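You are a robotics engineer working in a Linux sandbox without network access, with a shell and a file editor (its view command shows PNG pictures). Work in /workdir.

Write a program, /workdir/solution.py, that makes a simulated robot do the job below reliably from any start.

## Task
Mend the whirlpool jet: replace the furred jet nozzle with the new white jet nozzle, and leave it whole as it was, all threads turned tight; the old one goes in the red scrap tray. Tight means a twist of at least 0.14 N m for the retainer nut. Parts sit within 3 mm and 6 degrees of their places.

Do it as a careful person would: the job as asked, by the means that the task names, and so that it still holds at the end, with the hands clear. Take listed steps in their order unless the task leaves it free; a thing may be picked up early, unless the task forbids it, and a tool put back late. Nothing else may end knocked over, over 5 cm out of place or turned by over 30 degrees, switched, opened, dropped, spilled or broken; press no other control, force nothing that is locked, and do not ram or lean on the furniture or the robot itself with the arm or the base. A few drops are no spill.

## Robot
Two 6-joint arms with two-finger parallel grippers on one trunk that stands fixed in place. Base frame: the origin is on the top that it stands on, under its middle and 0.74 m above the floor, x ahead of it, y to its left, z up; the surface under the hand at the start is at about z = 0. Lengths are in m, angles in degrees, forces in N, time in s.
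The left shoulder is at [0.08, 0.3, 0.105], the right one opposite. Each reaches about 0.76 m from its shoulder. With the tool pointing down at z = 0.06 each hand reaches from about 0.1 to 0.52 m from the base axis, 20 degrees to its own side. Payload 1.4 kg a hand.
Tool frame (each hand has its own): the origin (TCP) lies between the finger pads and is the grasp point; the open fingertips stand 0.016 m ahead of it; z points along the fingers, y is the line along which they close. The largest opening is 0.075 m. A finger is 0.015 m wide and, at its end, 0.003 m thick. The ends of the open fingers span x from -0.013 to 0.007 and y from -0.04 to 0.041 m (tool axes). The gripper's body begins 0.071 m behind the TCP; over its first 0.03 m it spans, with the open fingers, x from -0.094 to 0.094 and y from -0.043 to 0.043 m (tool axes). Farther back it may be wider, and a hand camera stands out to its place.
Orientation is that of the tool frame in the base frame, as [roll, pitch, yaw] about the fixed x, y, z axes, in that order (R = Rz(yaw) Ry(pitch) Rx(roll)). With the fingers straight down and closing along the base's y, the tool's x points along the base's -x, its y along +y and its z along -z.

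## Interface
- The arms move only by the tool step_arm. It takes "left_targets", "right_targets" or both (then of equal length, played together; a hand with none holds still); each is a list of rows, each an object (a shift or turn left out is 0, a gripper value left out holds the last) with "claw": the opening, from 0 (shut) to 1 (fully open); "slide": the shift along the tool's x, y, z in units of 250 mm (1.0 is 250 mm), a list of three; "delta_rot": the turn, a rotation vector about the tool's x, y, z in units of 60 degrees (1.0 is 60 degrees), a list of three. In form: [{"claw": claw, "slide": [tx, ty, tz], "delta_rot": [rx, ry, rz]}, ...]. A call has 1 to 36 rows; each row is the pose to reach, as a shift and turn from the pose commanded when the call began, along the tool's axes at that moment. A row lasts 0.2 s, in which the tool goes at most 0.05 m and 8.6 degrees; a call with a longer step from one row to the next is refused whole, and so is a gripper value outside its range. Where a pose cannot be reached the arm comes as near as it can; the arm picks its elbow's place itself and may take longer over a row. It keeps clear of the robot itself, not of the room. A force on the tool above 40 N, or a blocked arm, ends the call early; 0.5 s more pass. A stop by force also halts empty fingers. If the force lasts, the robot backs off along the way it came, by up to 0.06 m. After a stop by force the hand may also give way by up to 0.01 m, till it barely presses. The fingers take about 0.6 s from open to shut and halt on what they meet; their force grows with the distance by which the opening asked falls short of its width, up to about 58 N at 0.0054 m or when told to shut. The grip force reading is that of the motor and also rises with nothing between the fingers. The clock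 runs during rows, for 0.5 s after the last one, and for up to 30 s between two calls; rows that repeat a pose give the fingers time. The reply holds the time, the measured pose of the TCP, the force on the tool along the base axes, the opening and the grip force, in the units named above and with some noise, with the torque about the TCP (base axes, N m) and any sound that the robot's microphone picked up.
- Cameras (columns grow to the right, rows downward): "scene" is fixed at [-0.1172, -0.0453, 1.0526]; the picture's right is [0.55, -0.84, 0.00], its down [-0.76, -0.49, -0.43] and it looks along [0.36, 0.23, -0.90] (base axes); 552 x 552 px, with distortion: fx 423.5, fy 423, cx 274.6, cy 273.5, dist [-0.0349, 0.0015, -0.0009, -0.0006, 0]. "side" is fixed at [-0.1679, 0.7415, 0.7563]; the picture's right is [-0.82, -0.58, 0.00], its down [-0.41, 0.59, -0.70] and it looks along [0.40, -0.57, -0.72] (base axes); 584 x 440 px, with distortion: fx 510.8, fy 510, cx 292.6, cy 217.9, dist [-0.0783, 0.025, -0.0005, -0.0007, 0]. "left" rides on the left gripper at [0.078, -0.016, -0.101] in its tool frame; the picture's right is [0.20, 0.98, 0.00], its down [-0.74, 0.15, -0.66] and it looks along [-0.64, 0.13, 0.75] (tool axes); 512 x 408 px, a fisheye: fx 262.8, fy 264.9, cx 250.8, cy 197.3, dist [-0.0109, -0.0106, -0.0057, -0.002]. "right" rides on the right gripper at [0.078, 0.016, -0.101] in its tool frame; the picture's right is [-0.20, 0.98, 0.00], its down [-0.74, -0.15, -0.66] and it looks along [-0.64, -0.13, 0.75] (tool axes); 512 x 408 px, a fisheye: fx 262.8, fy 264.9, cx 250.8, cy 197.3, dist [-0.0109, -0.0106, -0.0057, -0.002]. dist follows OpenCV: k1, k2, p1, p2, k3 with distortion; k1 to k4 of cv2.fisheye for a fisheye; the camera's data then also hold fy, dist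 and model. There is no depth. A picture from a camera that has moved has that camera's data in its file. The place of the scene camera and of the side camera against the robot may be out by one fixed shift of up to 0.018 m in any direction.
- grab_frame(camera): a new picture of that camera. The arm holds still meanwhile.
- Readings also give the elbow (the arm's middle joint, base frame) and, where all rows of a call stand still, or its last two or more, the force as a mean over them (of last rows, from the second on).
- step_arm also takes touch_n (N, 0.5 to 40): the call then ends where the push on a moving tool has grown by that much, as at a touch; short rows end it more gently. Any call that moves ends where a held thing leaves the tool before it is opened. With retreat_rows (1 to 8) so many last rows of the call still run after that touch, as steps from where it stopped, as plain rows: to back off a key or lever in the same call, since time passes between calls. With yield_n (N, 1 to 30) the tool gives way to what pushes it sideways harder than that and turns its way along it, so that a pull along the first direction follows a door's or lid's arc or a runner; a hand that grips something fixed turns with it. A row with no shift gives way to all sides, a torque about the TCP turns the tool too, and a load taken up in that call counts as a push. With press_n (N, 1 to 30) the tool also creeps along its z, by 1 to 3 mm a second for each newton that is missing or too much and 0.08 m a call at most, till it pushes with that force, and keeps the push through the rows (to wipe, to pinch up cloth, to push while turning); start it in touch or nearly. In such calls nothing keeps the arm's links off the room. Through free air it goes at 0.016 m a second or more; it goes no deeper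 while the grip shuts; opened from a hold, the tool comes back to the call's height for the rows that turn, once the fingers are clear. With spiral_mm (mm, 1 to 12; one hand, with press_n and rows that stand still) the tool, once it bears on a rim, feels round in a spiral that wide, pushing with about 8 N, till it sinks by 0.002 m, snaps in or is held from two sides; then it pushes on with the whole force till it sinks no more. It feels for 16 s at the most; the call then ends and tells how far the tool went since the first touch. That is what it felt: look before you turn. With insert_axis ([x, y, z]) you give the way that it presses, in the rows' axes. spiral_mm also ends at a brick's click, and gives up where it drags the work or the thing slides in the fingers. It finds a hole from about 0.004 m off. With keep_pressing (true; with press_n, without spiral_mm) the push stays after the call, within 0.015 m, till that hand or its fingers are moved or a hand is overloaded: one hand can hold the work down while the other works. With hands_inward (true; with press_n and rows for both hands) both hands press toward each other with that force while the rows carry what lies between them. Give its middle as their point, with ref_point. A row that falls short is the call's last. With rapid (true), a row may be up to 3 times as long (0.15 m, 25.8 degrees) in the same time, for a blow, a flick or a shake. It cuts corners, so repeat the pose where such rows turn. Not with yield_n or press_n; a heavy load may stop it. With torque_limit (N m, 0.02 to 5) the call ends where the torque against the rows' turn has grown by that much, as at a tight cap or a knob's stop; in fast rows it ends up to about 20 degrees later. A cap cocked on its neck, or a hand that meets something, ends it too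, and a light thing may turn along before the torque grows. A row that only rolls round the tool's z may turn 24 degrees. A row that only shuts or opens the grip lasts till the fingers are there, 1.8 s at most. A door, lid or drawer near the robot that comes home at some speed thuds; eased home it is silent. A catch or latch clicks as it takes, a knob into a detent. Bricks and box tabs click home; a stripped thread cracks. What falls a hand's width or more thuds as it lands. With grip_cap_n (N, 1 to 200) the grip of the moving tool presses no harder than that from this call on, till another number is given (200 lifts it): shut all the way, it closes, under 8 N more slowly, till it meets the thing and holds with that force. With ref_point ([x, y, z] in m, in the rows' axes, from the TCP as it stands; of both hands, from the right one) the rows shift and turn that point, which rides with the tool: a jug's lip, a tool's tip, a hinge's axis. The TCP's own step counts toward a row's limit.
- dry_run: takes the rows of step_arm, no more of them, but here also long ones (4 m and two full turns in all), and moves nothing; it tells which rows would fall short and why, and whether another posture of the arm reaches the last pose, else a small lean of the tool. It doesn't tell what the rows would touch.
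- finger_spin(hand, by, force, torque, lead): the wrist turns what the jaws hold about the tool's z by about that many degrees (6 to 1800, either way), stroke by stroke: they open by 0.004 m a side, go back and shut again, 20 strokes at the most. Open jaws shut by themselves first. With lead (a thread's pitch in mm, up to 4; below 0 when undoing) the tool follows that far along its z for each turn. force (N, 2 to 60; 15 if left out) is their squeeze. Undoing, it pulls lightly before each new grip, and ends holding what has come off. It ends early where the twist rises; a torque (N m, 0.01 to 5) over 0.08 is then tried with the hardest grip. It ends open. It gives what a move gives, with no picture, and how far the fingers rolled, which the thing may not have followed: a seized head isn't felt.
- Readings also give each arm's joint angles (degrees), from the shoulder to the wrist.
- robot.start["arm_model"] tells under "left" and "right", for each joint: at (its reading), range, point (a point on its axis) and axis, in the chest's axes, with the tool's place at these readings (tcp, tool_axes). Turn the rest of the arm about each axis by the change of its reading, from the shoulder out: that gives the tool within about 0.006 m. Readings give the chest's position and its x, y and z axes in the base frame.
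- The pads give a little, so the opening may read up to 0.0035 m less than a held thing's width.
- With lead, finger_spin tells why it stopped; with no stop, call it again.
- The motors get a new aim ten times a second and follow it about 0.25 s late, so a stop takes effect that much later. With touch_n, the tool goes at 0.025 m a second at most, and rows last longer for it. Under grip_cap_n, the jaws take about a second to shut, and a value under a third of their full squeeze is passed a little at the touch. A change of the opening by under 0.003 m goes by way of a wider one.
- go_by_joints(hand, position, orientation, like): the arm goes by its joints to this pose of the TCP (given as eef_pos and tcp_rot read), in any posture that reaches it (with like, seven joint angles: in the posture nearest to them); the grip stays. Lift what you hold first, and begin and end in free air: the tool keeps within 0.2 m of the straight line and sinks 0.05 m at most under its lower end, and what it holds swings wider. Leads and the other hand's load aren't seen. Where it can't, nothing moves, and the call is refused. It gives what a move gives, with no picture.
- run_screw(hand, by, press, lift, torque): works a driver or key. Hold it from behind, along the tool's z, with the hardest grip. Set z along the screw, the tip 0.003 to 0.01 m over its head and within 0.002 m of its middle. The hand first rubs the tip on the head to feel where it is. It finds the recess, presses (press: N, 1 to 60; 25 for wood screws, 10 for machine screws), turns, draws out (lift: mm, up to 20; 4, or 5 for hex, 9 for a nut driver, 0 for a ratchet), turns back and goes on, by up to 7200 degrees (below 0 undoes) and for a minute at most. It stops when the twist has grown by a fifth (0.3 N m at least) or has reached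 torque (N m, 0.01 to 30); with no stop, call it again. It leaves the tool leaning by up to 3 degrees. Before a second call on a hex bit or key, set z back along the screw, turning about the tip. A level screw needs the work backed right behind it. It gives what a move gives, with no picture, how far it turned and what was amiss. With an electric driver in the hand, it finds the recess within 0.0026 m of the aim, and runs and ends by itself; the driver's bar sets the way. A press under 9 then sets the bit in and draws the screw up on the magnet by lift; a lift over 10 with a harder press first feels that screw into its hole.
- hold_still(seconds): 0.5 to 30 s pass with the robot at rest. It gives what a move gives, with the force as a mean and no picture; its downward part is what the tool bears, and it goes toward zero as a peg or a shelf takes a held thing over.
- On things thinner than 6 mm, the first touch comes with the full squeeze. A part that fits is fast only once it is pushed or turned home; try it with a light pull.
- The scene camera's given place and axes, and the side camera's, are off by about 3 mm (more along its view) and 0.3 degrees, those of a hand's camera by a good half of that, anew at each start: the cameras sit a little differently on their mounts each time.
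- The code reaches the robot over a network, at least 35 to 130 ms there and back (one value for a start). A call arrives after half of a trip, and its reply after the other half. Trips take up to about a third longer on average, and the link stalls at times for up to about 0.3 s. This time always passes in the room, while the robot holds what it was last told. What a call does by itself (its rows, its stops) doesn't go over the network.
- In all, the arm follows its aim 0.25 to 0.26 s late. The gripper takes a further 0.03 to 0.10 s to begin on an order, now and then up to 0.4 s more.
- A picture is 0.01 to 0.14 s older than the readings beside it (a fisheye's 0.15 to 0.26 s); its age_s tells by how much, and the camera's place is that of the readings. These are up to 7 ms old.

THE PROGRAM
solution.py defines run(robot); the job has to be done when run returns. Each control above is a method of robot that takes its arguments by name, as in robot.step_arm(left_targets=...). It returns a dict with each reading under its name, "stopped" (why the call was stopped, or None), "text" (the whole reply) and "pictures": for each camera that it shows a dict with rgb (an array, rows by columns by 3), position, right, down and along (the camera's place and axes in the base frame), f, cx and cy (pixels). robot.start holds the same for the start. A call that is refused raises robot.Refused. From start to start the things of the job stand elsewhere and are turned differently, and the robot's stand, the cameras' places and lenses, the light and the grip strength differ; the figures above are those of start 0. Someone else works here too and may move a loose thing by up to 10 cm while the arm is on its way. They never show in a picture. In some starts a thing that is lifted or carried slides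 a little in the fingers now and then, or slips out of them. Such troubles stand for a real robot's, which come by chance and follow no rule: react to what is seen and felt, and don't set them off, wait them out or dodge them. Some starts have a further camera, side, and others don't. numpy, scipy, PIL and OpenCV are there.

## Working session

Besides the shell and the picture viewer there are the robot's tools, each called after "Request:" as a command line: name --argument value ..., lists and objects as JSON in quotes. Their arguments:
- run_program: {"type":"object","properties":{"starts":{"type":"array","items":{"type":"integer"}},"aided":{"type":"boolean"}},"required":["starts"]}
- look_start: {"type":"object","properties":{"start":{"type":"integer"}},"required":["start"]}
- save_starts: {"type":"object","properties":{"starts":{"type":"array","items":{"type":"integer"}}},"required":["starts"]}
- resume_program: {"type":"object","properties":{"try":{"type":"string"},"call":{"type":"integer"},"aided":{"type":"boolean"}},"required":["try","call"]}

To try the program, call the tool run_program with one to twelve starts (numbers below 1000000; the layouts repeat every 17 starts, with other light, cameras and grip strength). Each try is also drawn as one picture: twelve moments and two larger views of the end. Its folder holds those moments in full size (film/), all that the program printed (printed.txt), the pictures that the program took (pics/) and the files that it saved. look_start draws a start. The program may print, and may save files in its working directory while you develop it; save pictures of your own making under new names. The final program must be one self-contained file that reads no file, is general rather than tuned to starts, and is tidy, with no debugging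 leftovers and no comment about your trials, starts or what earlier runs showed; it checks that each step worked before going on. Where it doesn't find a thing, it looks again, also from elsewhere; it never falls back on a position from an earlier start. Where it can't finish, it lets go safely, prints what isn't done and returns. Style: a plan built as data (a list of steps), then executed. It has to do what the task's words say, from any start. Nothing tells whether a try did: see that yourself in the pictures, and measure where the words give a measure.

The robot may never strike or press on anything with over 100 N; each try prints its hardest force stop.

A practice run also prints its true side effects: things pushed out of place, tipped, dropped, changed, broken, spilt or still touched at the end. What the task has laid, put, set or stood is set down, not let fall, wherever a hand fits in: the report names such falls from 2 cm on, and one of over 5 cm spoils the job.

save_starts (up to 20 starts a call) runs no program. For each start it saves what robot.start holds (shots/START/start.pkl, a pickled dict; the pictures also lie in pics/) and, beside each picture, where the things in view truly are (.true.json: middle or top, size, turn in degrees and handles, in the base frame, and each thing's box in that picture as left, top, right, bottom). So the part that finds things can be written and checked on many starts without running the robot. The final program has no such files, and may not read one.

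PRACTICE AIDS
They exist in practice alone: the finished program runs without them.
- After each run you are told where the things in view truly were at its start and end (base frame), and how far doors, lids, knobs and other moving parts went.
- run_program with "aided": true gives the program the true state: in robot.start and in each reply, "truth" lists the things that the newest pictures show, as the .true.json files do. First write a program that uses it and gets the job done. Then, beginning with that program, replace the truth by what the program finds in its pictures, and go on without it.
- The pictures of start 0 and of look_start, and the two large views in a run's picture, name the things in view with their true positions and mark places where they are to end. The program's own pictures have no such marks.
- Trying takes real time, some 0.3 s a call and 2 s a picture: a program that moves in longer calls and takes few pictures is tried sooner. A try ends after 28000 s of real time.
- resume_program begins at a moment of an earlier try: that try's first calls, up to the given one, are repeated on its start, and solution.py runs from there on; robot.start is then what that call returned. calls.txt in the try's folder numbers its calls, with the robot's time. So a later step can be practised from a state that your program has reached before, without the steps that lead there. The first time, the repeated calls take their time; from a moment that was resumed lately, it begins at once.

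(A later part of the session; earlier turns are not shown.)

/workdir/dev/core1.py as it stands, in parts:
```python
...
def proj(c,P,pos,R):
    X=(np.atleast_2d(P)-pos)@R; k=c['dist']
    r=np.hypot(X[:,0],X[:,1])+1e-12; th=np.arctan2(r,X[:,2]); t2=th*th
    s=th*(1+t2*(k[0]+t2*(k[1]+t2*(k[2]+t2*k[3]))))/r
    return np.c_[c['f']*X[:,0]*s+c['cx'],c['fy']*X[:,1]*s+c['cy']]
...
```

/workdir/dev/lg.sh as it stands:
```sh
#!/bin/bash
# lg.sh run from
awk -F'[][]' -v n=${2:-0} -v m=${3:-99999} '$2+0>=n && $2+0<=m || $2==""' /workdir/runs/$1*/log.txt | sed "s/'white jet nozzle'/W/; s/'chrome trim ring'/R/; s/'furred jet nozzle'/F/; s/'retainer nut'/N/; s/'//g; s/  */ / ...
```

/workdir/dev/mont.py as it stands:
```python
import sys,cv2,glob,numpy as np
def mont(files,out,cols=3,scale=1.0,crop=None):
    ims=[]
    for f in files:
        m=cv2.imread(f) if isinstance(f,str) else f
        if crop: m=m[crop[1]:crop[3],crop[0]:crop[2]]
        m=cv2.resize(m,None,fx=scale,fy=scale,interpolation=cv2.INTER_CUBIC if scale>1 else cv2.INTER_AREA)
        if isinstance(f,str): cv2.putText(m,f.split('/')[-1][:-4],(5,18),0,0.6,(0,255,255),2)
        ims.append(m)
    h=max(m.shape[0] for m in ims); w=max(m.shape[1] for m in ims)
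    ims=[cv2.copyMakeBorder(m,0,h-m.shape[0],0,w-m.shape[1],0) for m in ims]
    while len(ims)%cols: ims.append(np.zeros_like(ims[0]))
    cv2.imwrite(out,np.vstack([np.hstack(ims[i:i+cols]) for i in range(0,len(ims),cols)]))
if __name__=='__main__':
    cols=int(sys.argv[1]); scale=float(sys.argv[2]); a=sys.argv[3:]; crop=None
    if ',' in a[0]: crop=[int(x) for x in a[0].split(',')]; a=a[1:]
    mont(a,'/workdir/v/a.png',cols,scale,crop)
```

View /workdir/v/a.png

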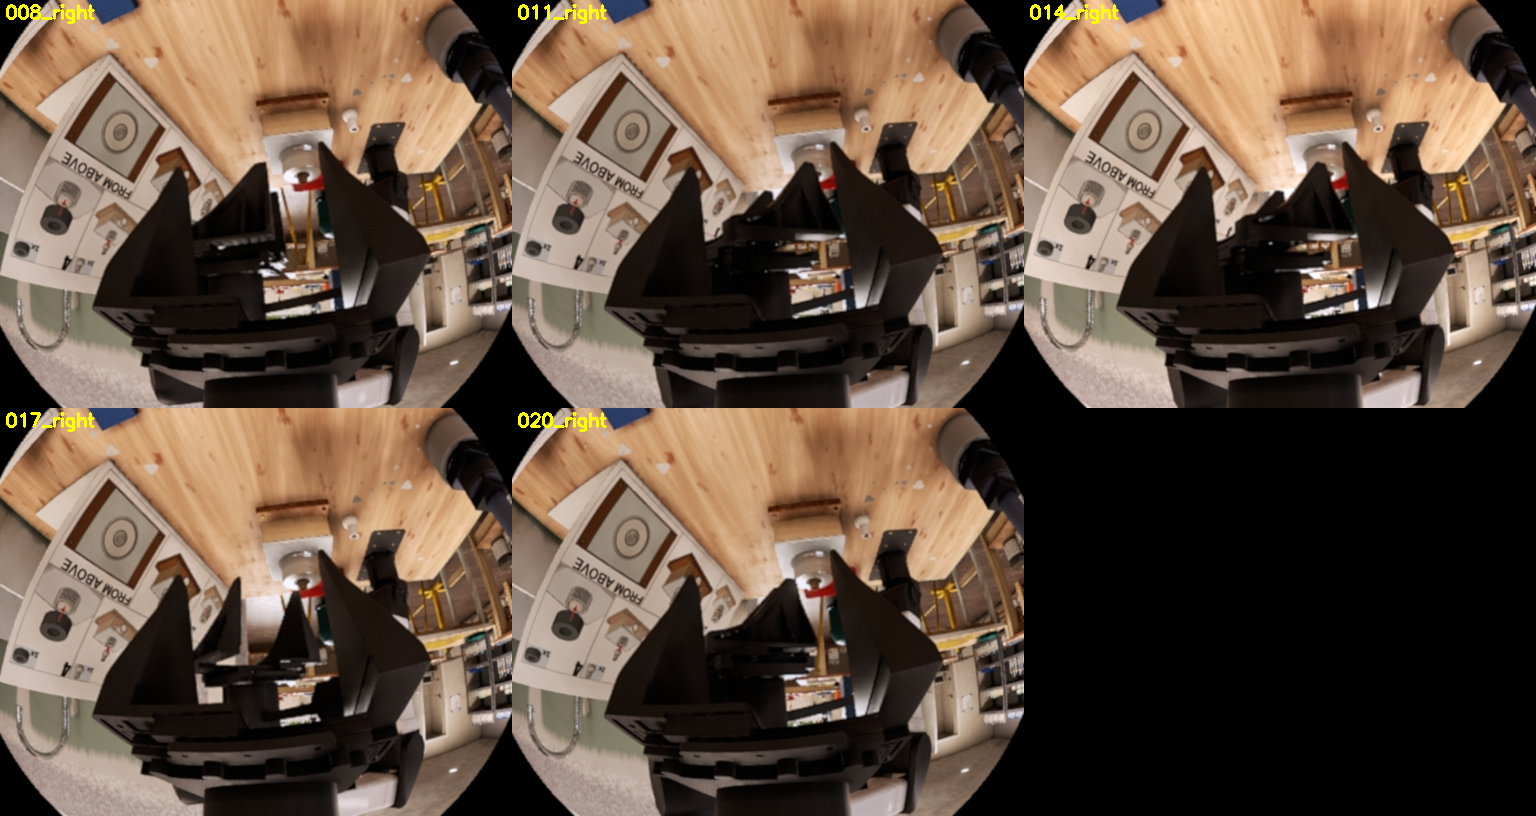

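```bash
cd /workdir/dev; ls -l --time-style=full-iso ../runs/011*/calls.pkl ../runs/011*/solution.py | cut -c30-; ./lg.sh 011_start8 | cut -c1-330 | tail -5; python3 -c "
from core1 import *
import cam
from mont import mont
C=pickle.load(open('../runs/011_start8/calls.pkl','rb'))
def model(w):
    L=[]
    for s in [-1,1]:
        secs=[[(x,s*(w/2+y),z) for x,y in [(x0,0),(x1,0),(x1,t),(x0,t)]] for z,x0,x1,t in [(0.0155,-0.005,0.007,0.003),(-0.04,-0.045,0.011,0.022),(-0.058,-0.075,0.011,0.026)]]
        for q in secs: L+=[(q[i],q[(i+1)%4]) for i in range(4)]
        for q,r in zip(secs,secs[1:]): L+=list(zip(q,r))
    B=[[(x,y,z) for x,y in [(-.094,-.043),(.005,-.043),(.005,.043),(-.094,.043)]] for z in [-0.071,-0.095]]
    for q in B: L+=[(q[i],q[(i+1)%4]) for i in range(4)]
    return np.array(L)
ims=[];last=None
for n,k,o in C[1:]:
    if 'left_eef_pos' in o: last=o; continue
    c=list(o['pictures'].values())[0]
    if 'right' not in o['pictures']: continue
    R=Rot.from_euler('xyz',last['left_tcp_rot'],degrees=True).as_matrix(); p=np.array(last['left_eef_pos'])
    S=4; im=cv2.resize((255*(c['rgb'][140:340,170:370,::-1]/255.)**0.45).astype(np.uint8),None,fx=S,fy=S,interpolation=cv2.INTER_CUBIC)
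    for a,b in model(last['left_grip_width']):
        uv=(cam.proj(c,p+np.linspace(a,b,5)@R.T)-[170,140]+.5)*S; cv2.polylines(im,[uv.astype(np.int32)],False,(0,255,0),1)
    ims.append(im)
mont([ims[0],ims[3]],'../v/a.png',2)
"
```

```text
236 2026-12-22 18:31:46.076322936 +0000 ../runs/011_start8/calls.pkl
104 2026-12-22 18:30:50.355687402 +0000 ../runs/011_start8/solution.py
996 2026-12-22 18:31:45.036322982 +0000 ../runs/011_start9/calls.pkl
104 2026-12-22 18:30:51.069109138 +0000 ../runs/011_start9/solution.py
[5] go t 12.4 p [274.6 102.7 148.3] z [0.4 0.4] lag [-0.5 -0.8 0.9 -0.7 0.8 0.6] F [4.3,-3.5,2.7] T [0.0,0.07,-0.08] w 0.0751 0.0 
[8] go t 15.4 p [267.2 98.9 152.2] z [-0.3 -0.3] lag [ 0.5 0.8 -0.9 0.7 -0.8 -0.6] F [-3.7,4.9,-4.6] T [0.01,-0.11,0.06] w 0.0751 0.0 
[11] go t 16.7 p [267.3 98.9 152. ] z [-0.1 -0.2] lag [ 0.5 -0.8 0.9 -0.7 0.8 -0.7] F [1.3,0.1,0.4] T [0.0,0.09,0.07] w 0.0751 0.0 [left hand out of reach,approached as far as the arm can: row 2 (row 2: the arm would meet the other arm; short by 0.002 m and 5.0 degrees)]
[14] go t 21.6 p [271.7 99. 149.8] z [-0.3 -0.1] lag [-0.5 -0.8 0.9 -0.7 0.7 0.7] F [5.5,-5.6,3.8] T [-0.03,0.06,-0.05] w 0.0751 0.0 
[17] go t 26.6 p [267.8 101.1 150.7] z [-0.1 0.1] lag [ 0.5 0.8 -0.9 0.7 0.8 -0.7] F [1.0,1.1,-0.3] T [0.0,0.11,0.07] w 0.0222 0.0 [left hand out of reach,approached as far as the arm can: row 20 (row 20: the arm would meet the other arm; short by 0.0 m and 5.0 degrees)]
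```

View /workdir/v/a.png

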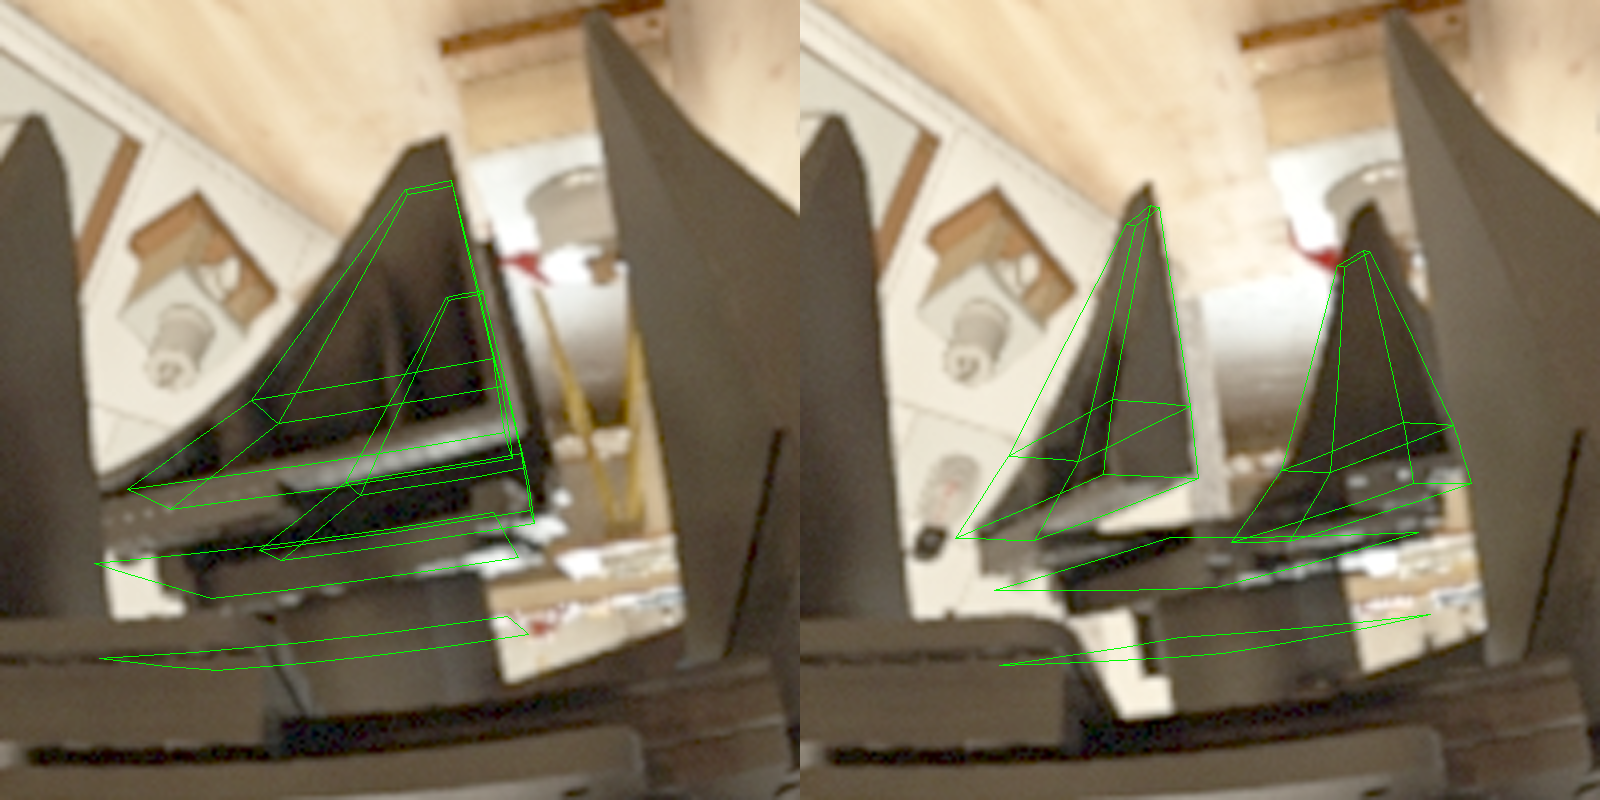

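```bash
cd /workdir; ls; ls dev; cat dev/core1.py; cat dev/harness.py; cat dev/mk.sh dev/lg.sh
```

```text
__pycache__
dev
pics
runs
shots
solution.py
start0
v
ba0.pkl
ba0.py
base0.py
cam.py
chain.py
core1.py
e1.py
e10.py
e2.py
e3.py
e4.py
e5.py
e6.py
e7.py
e8.py
e9.py
harness.py
kin.py
lg.sh
mk.sh
mont.py
pf.py
import numpy as np, pickle, cv2, time
from scipy.spatial.transform import Rotation as Rot
from scipy.optimize import least_squares
from scipy.ndimage import map_coordinates
np.set_printoptions(precision=2,suppress=True,linewidth=170)
def rot(v): return cv2.Rodrigues(np.radians(np.asarray(v,float)))[0]
def unrot(R): return np.degrees(Rot.from_matrix(R).as_rotvec())
def down(yaw,lean=0): return rot([0,0,yaw])@rot([0,lean,0])@np.diag([-1.,1,-1])
class Chain:
    def __init__(s, start, hand):
        m=start['arm_model'][hand]; keep=[0,1,3,4,5,6]
        s.at=np.array(m['at'])[keep]; s.rng=np.array(m['range'])[keep]
        c=np.array(start['chest position'])
        s.pt=np.array(m['point'])[keep]+c; s.ax=np.array(m['axis'])[keep]; s.ax/=np.linalg.norm(s.ax,axis=1)[:,None]
        s.tcp=np.array(m['tcp'])+c; s.R=Rot.from_matrix(np.array(m['tool_axes']).T).as_matrix()
    def fk(s,q,full=False):
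        R=np.eye(3); t=np.zeros(3); pts=[]; axs=[]
        for p,a,d in zip(s.pt,s.ax,np.array(q)-s.at):
            pts.append(R@p+t); axs.append(R@a)
            Q=rot(a*d); t=t+R@(p-Q@p); R=R@Q
        if full: return R@s.tcp+t,R@s.R,np.array(pts),np.array(axs)
        return R@s.tcp+t,R@s.R
    def ik(s,p,R,q):
        q=np.array(q,float)
        for _ in range(40):
            a,B,pts,axs=s.fk(q,True); J=np.r_[np.cross(axs,a-pts).T,axs.T]
            e=np.r_[p-a,np.radians(unrot(R@B.T))]
            d=np.degrees(np.linalg.solve(J.T@J+1e-6*np.eye(6),J.T@e)); q+=d/max(1,abs(d).max()/20)
            if abs(d).max()<1e-3: break
        return q
def proj(c,P,pos,R):
    X=(np.atleast_2d(P)-pos)@R; k=c['dist']
    r=np.hypot(X[:,0],X[:,1])+1e-12; th=np.arctan2(r,X[:,2]); t2=th*th
    s=th*(1+t2*(k[0]+t2*(k[1]+t2*(k[2]+t2*k[3]))))/r
    return np.c_[c['f']*X[:,0]*s+c['cx'],c['fy']*X[:,1]*s+c['cy']]
def camR(c): return Rot.from_matrix(np.array([c['right'],c['down'],c['along']]).T).as_matrix()
MT=np.array([0.078,-0.0162,-0.1006]); MR=rot([-34.35,-27.95,74.71])
def plate(J,g=(50,55.85),n=30):
    a,b=g[0]*1e-3,g[1]*1e-3; C=np.array([[-a,-b],[a,-b],[a,b],[-a,b],[-a,-b]]); t=np.linspace(0.04,0.96,n)[:,None]
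    P=np.vstack([C[i]*(1-t)+C[i+1]*t for i in range(4)]); N=np.repeat([[0,-1,0],[1,0,0],[0,1,0],[-1,0,0]],n,0)
    return np.c_[P,np.full(len(P),0.056)]+[J[0],J[1],0],N
def fit(c,J,pos,R,ws):
    x=np.zeros(6); pose=lambda x:(pos+x[:3]*1e-3,rot(x[3:])@R)
    rgb=c['rgb'].astype(float); W=cv2.GaussianBlur(rgb[...,2]-0.75*rgb[...,0],(0,0),0.8); P,N=plate(J)
    for w in ws:
        uv=proj(c,P,*pose(x)); T=proj(c,P+np.cross([0,0,1],N)*1e-4,*pose(x))-uv
        n=np.c_[T[:,1],-T[:,0]]; n/=np.linalg.norm(n,axis=1)[:,None]; n*=np.sign(np.sum(n*(proj(c,P+N*1e-4,*pose(x))-uv),1))[:,None]
        s=np.arange(-w,w+.01,0.125); X=uv[:,None]+n[:,None]*s[None,:,None]
        g=-np.gradient(map_coordinates(W,[X[...,1],X[...,0]],order=3,mode='nearest'),axis=1)*8; q=uv+n*s[g.argmax(1)][:,None]; ok=g.max(1)>8
        r=least_squares(lambda x:np.r_[np.sum((proj(c,P,*pose(x))-q)*n,1)[ok],x/[10,10,10,3,3,3]],x,loss='cauchy',f_scale=w/8); x=r.x
    return *pose(x),np.mean(abs(r.fun)<0.5)*ok.mean()
DB=np.array([0.45,0.8,0.9,0.65,0.8,0.65])
class A:
    def __init__(s,robot,hand='left'):
        s.r=robot; s.h=hand; s.log=[]; s.ch=Chain(robot.start,hand); s.q=s.ch.at; s.take(robot.start,'start'); s.cmd=s.q.copy(); s.claw=1.0; s.dq=np.zeros(6); s.seen=False
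    def take(s,o,tag):
        s.o=o; s.log.append((tag,o))
        s.q=s.ch.ik(np.array(o[s.h+'_eef_pos']),Rot.from_euler('xyz',o[s.h+'_tcp_rot'],degrees=True).as_matrix(),s.q)
    def pose(s): return s.ch.fk(s.q+s.dq)
    def show(s,tag):
        o=s.o;h=s.h; p,R=s.pose()
        ex=[l for l in o['text'].split('\n') if not l.startswith(('t:','left_','right_','chest','left joints'))]
        print(tag,'t',o['t'],'p',(p*1000).round(1),'z',np.degrees(R[:2,2]).round(1),'lag',(s.cmd-s.q).round(1),'F',o.get(h+'_mean force',o[h+'_force']),'T',o[h+'_torque'],'w',o[h+'_grip_width'],o[h+'_finger_force'],o['stopped'] or '',ex or '')
    def play(s,Q,tag='',free=True,hold=1,**kw):
        p0,R0=s.ch.fk(s.cmd); rows=[]; q0=s.q
        for q in list(Q)+[Q[-1]]*hold:
            p,R=s.ch.fk(q); rows.append(dict(claw=s.claw,slide=list(R0.T@(p-p0)/0.25),delta_rot=list(unrot(R0.T@R)/60)))
        s.take(s.r.step_arm(**{s.h+'_targets':rows},**kw),tag); s.cmd=np.array(Q[-1])
        if free:
            lag=np.clip(s.cmd-s.q,-DB,DB); m=s.q-q0
            s.cmd=s.q+np.where(abs(m)>0.25,np.sign(m)*DB,lag)
        if tag: s.show(tag)
    def go(s,p,R,v=0.03,w=6,tag='go',**kw):
        p=np.array(p,float); p0,R0=s.pose(); rv=unrot(R@R0.T)
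        n=max(1,int(np.ceil(max(np.linalg.norm(p-p0)/v,np.linalg.norm(rv)/w))))
        q=s.q+s.dq; Q=[]; lead=s.cmd-s.q; total=None
        for i in range(1,n+1):
            q1=s.ch.ik(p0+(p-p0)*i/n,rot(rv*i/n)@R0,q); d=q1-q; q=q1
            lead=np.clip(d*n/0.25,-1,1)*DB
            Q.append(q-s.dq+lead)
        if abs(Q[-1][3])>87.8: print('LIMIT',Q[-1])
        s.play(Q,tag,**kw)
    def settle(s,p,R,tol=0.0005,n=6,tag='settle'):
        p=np.array(p,float)
        for i in range(n):
            a,B=s.pose(); e=np.linalg.norm(a-p); er=np.linalg.norm(unrot(B@R.T))
            if e<tol and er<0.5: break
            t=s.ch.ik(p,R,s.q+s.dq)-s.dq; d=t-s.q
            s.play([t+np.where(abs(d)>[.06,.08,.08,.15,.15,.25],np.sign(d)*DB*0.85,0)],hold=0)
        print(tag,i,'err %.1f mm %.1f deg'%(np.linalg.norm(s.pose()[0]-p)*1000,np.linalg.norm(unrot(s.pose()[1]@R.T))))
    def look(s,J=None,cam=None,tag='look'):
        o=s.r.grab_frame(camera=cam or s.h); s.log.append((tag,o)); s.truth={t['name']:t for t in o.get('truth',[])}
        if J is None: return
        c=o['pictures'][s.h]; R=camR(c)@MR.T; s.q=s.ch.ik(c['position']-R@MT,R,s.q)
        p,R=s.pose(); pc,Rc,qual=fit(c,J,p+R@MT,R@MR,[5,3,2,2] if s.seen else [18,10,5,3,2,2]); s.seen=True
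        Rt=Rc@MR.T; s.dq=s.ch.ik(pc-Rt@MT,Rt,s.q)-s.q; o['fit']=(pc,Rc)
        print(tag,'true',(s.pose()[0]-[J[0],J[1],0])*1000,'z',np.degrees(Rt[:2,2]),'moved',(s.pose()[0]-p)*1000,'dq',s.dq,round(qual,2))
    def tr(s):
        print('   ',{n:(t.get('centre'),t.get('yaw'),t.get('tilt')) for n,t in s.truth.items() if any(k in n for k in ['nozzle','nut','ring','seat','seal'])})
    def grip(s,claw,n=4,tag='grip',**kw):
        s.claw=claw; s.play([s.cmd],tag,free=False,hold=n,**kw)
    def save(s,name='log.pkl'): pickle.dump(s.log,open(name,'wb'))

# ---- development harness ----
import pickle as _pk, sys as _sys, traceback as _tb
class _Rec:
    def __init__(s,robot,past):
        s.robot=robot; s.Refused=robot.Refused; s.past=past; s.calls=[past[0] if past else ('start',{},robot.start)]; s.start=s.calls[0][2]
    def __getattr__(s,name):
        def f(**kw):
            i=len(s.calls)
            if i<len(s.past):
                if s.past[i][0]!=name: raise RuntimeError('replay differs at %d: %s %s'%(i,name,s.past[i][0]))
                o=s.past[i][2]
            else: o=getattr(s.robot,name)(**kw)
            s.calls.append((name,kw,o)); return o
        return f
_run=run
def run(robot):
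    global REC
    past=_pk.load(open('/workdir/runs/%s/calls.pkl'%RESUME[0],'rb'))[:RESUME[1]+1] if RESUME else []
    REC=r=_Rec(robot,past); out=_sys.stdout; f=open('log.txt','w',buffering=1)
    class W:
        new=True
        def write(s,t):
            if s.new and t: f.write('[%d] '%(len(r.calls)-1))
            f.write(t); s.new=t.endswith('\n')
        def flush(s): pass
    _sys.stdout=W()
    try: _run(r)
    except Exception: _tb.print_exc(file=f); _tb.print_exc(limit=-2,file=out)
    finally:
        _sys.stdout=out; f.close(); _pk.dump(r.calls,open('calls.pkl','wb'))
#!/bin/bash
# usage: mk.sh RESUME files...
r=$1; shift; cd /workdir/dev; { cat "$@"; echo "RESUME=$r"; cat harness.py; } > ../solution.py; python3 -m py_compile ../solution.py
#!/bin/bash
# lg.sh run from
awk -F'[][]' -v n=${2:-0} -v m=${3:-99999} '$2+0>=n && $2+0<=m || $2==""' /workdir/runs/$1*/log.txt | sed "s/'white jet nozzle'/W/; s/'chrome trim ring'/R/; s/'furred jet nozzle'/F/; s/'retainer nut'/N/; s/'//g; s/  */ /g; s/, /,/g"
```

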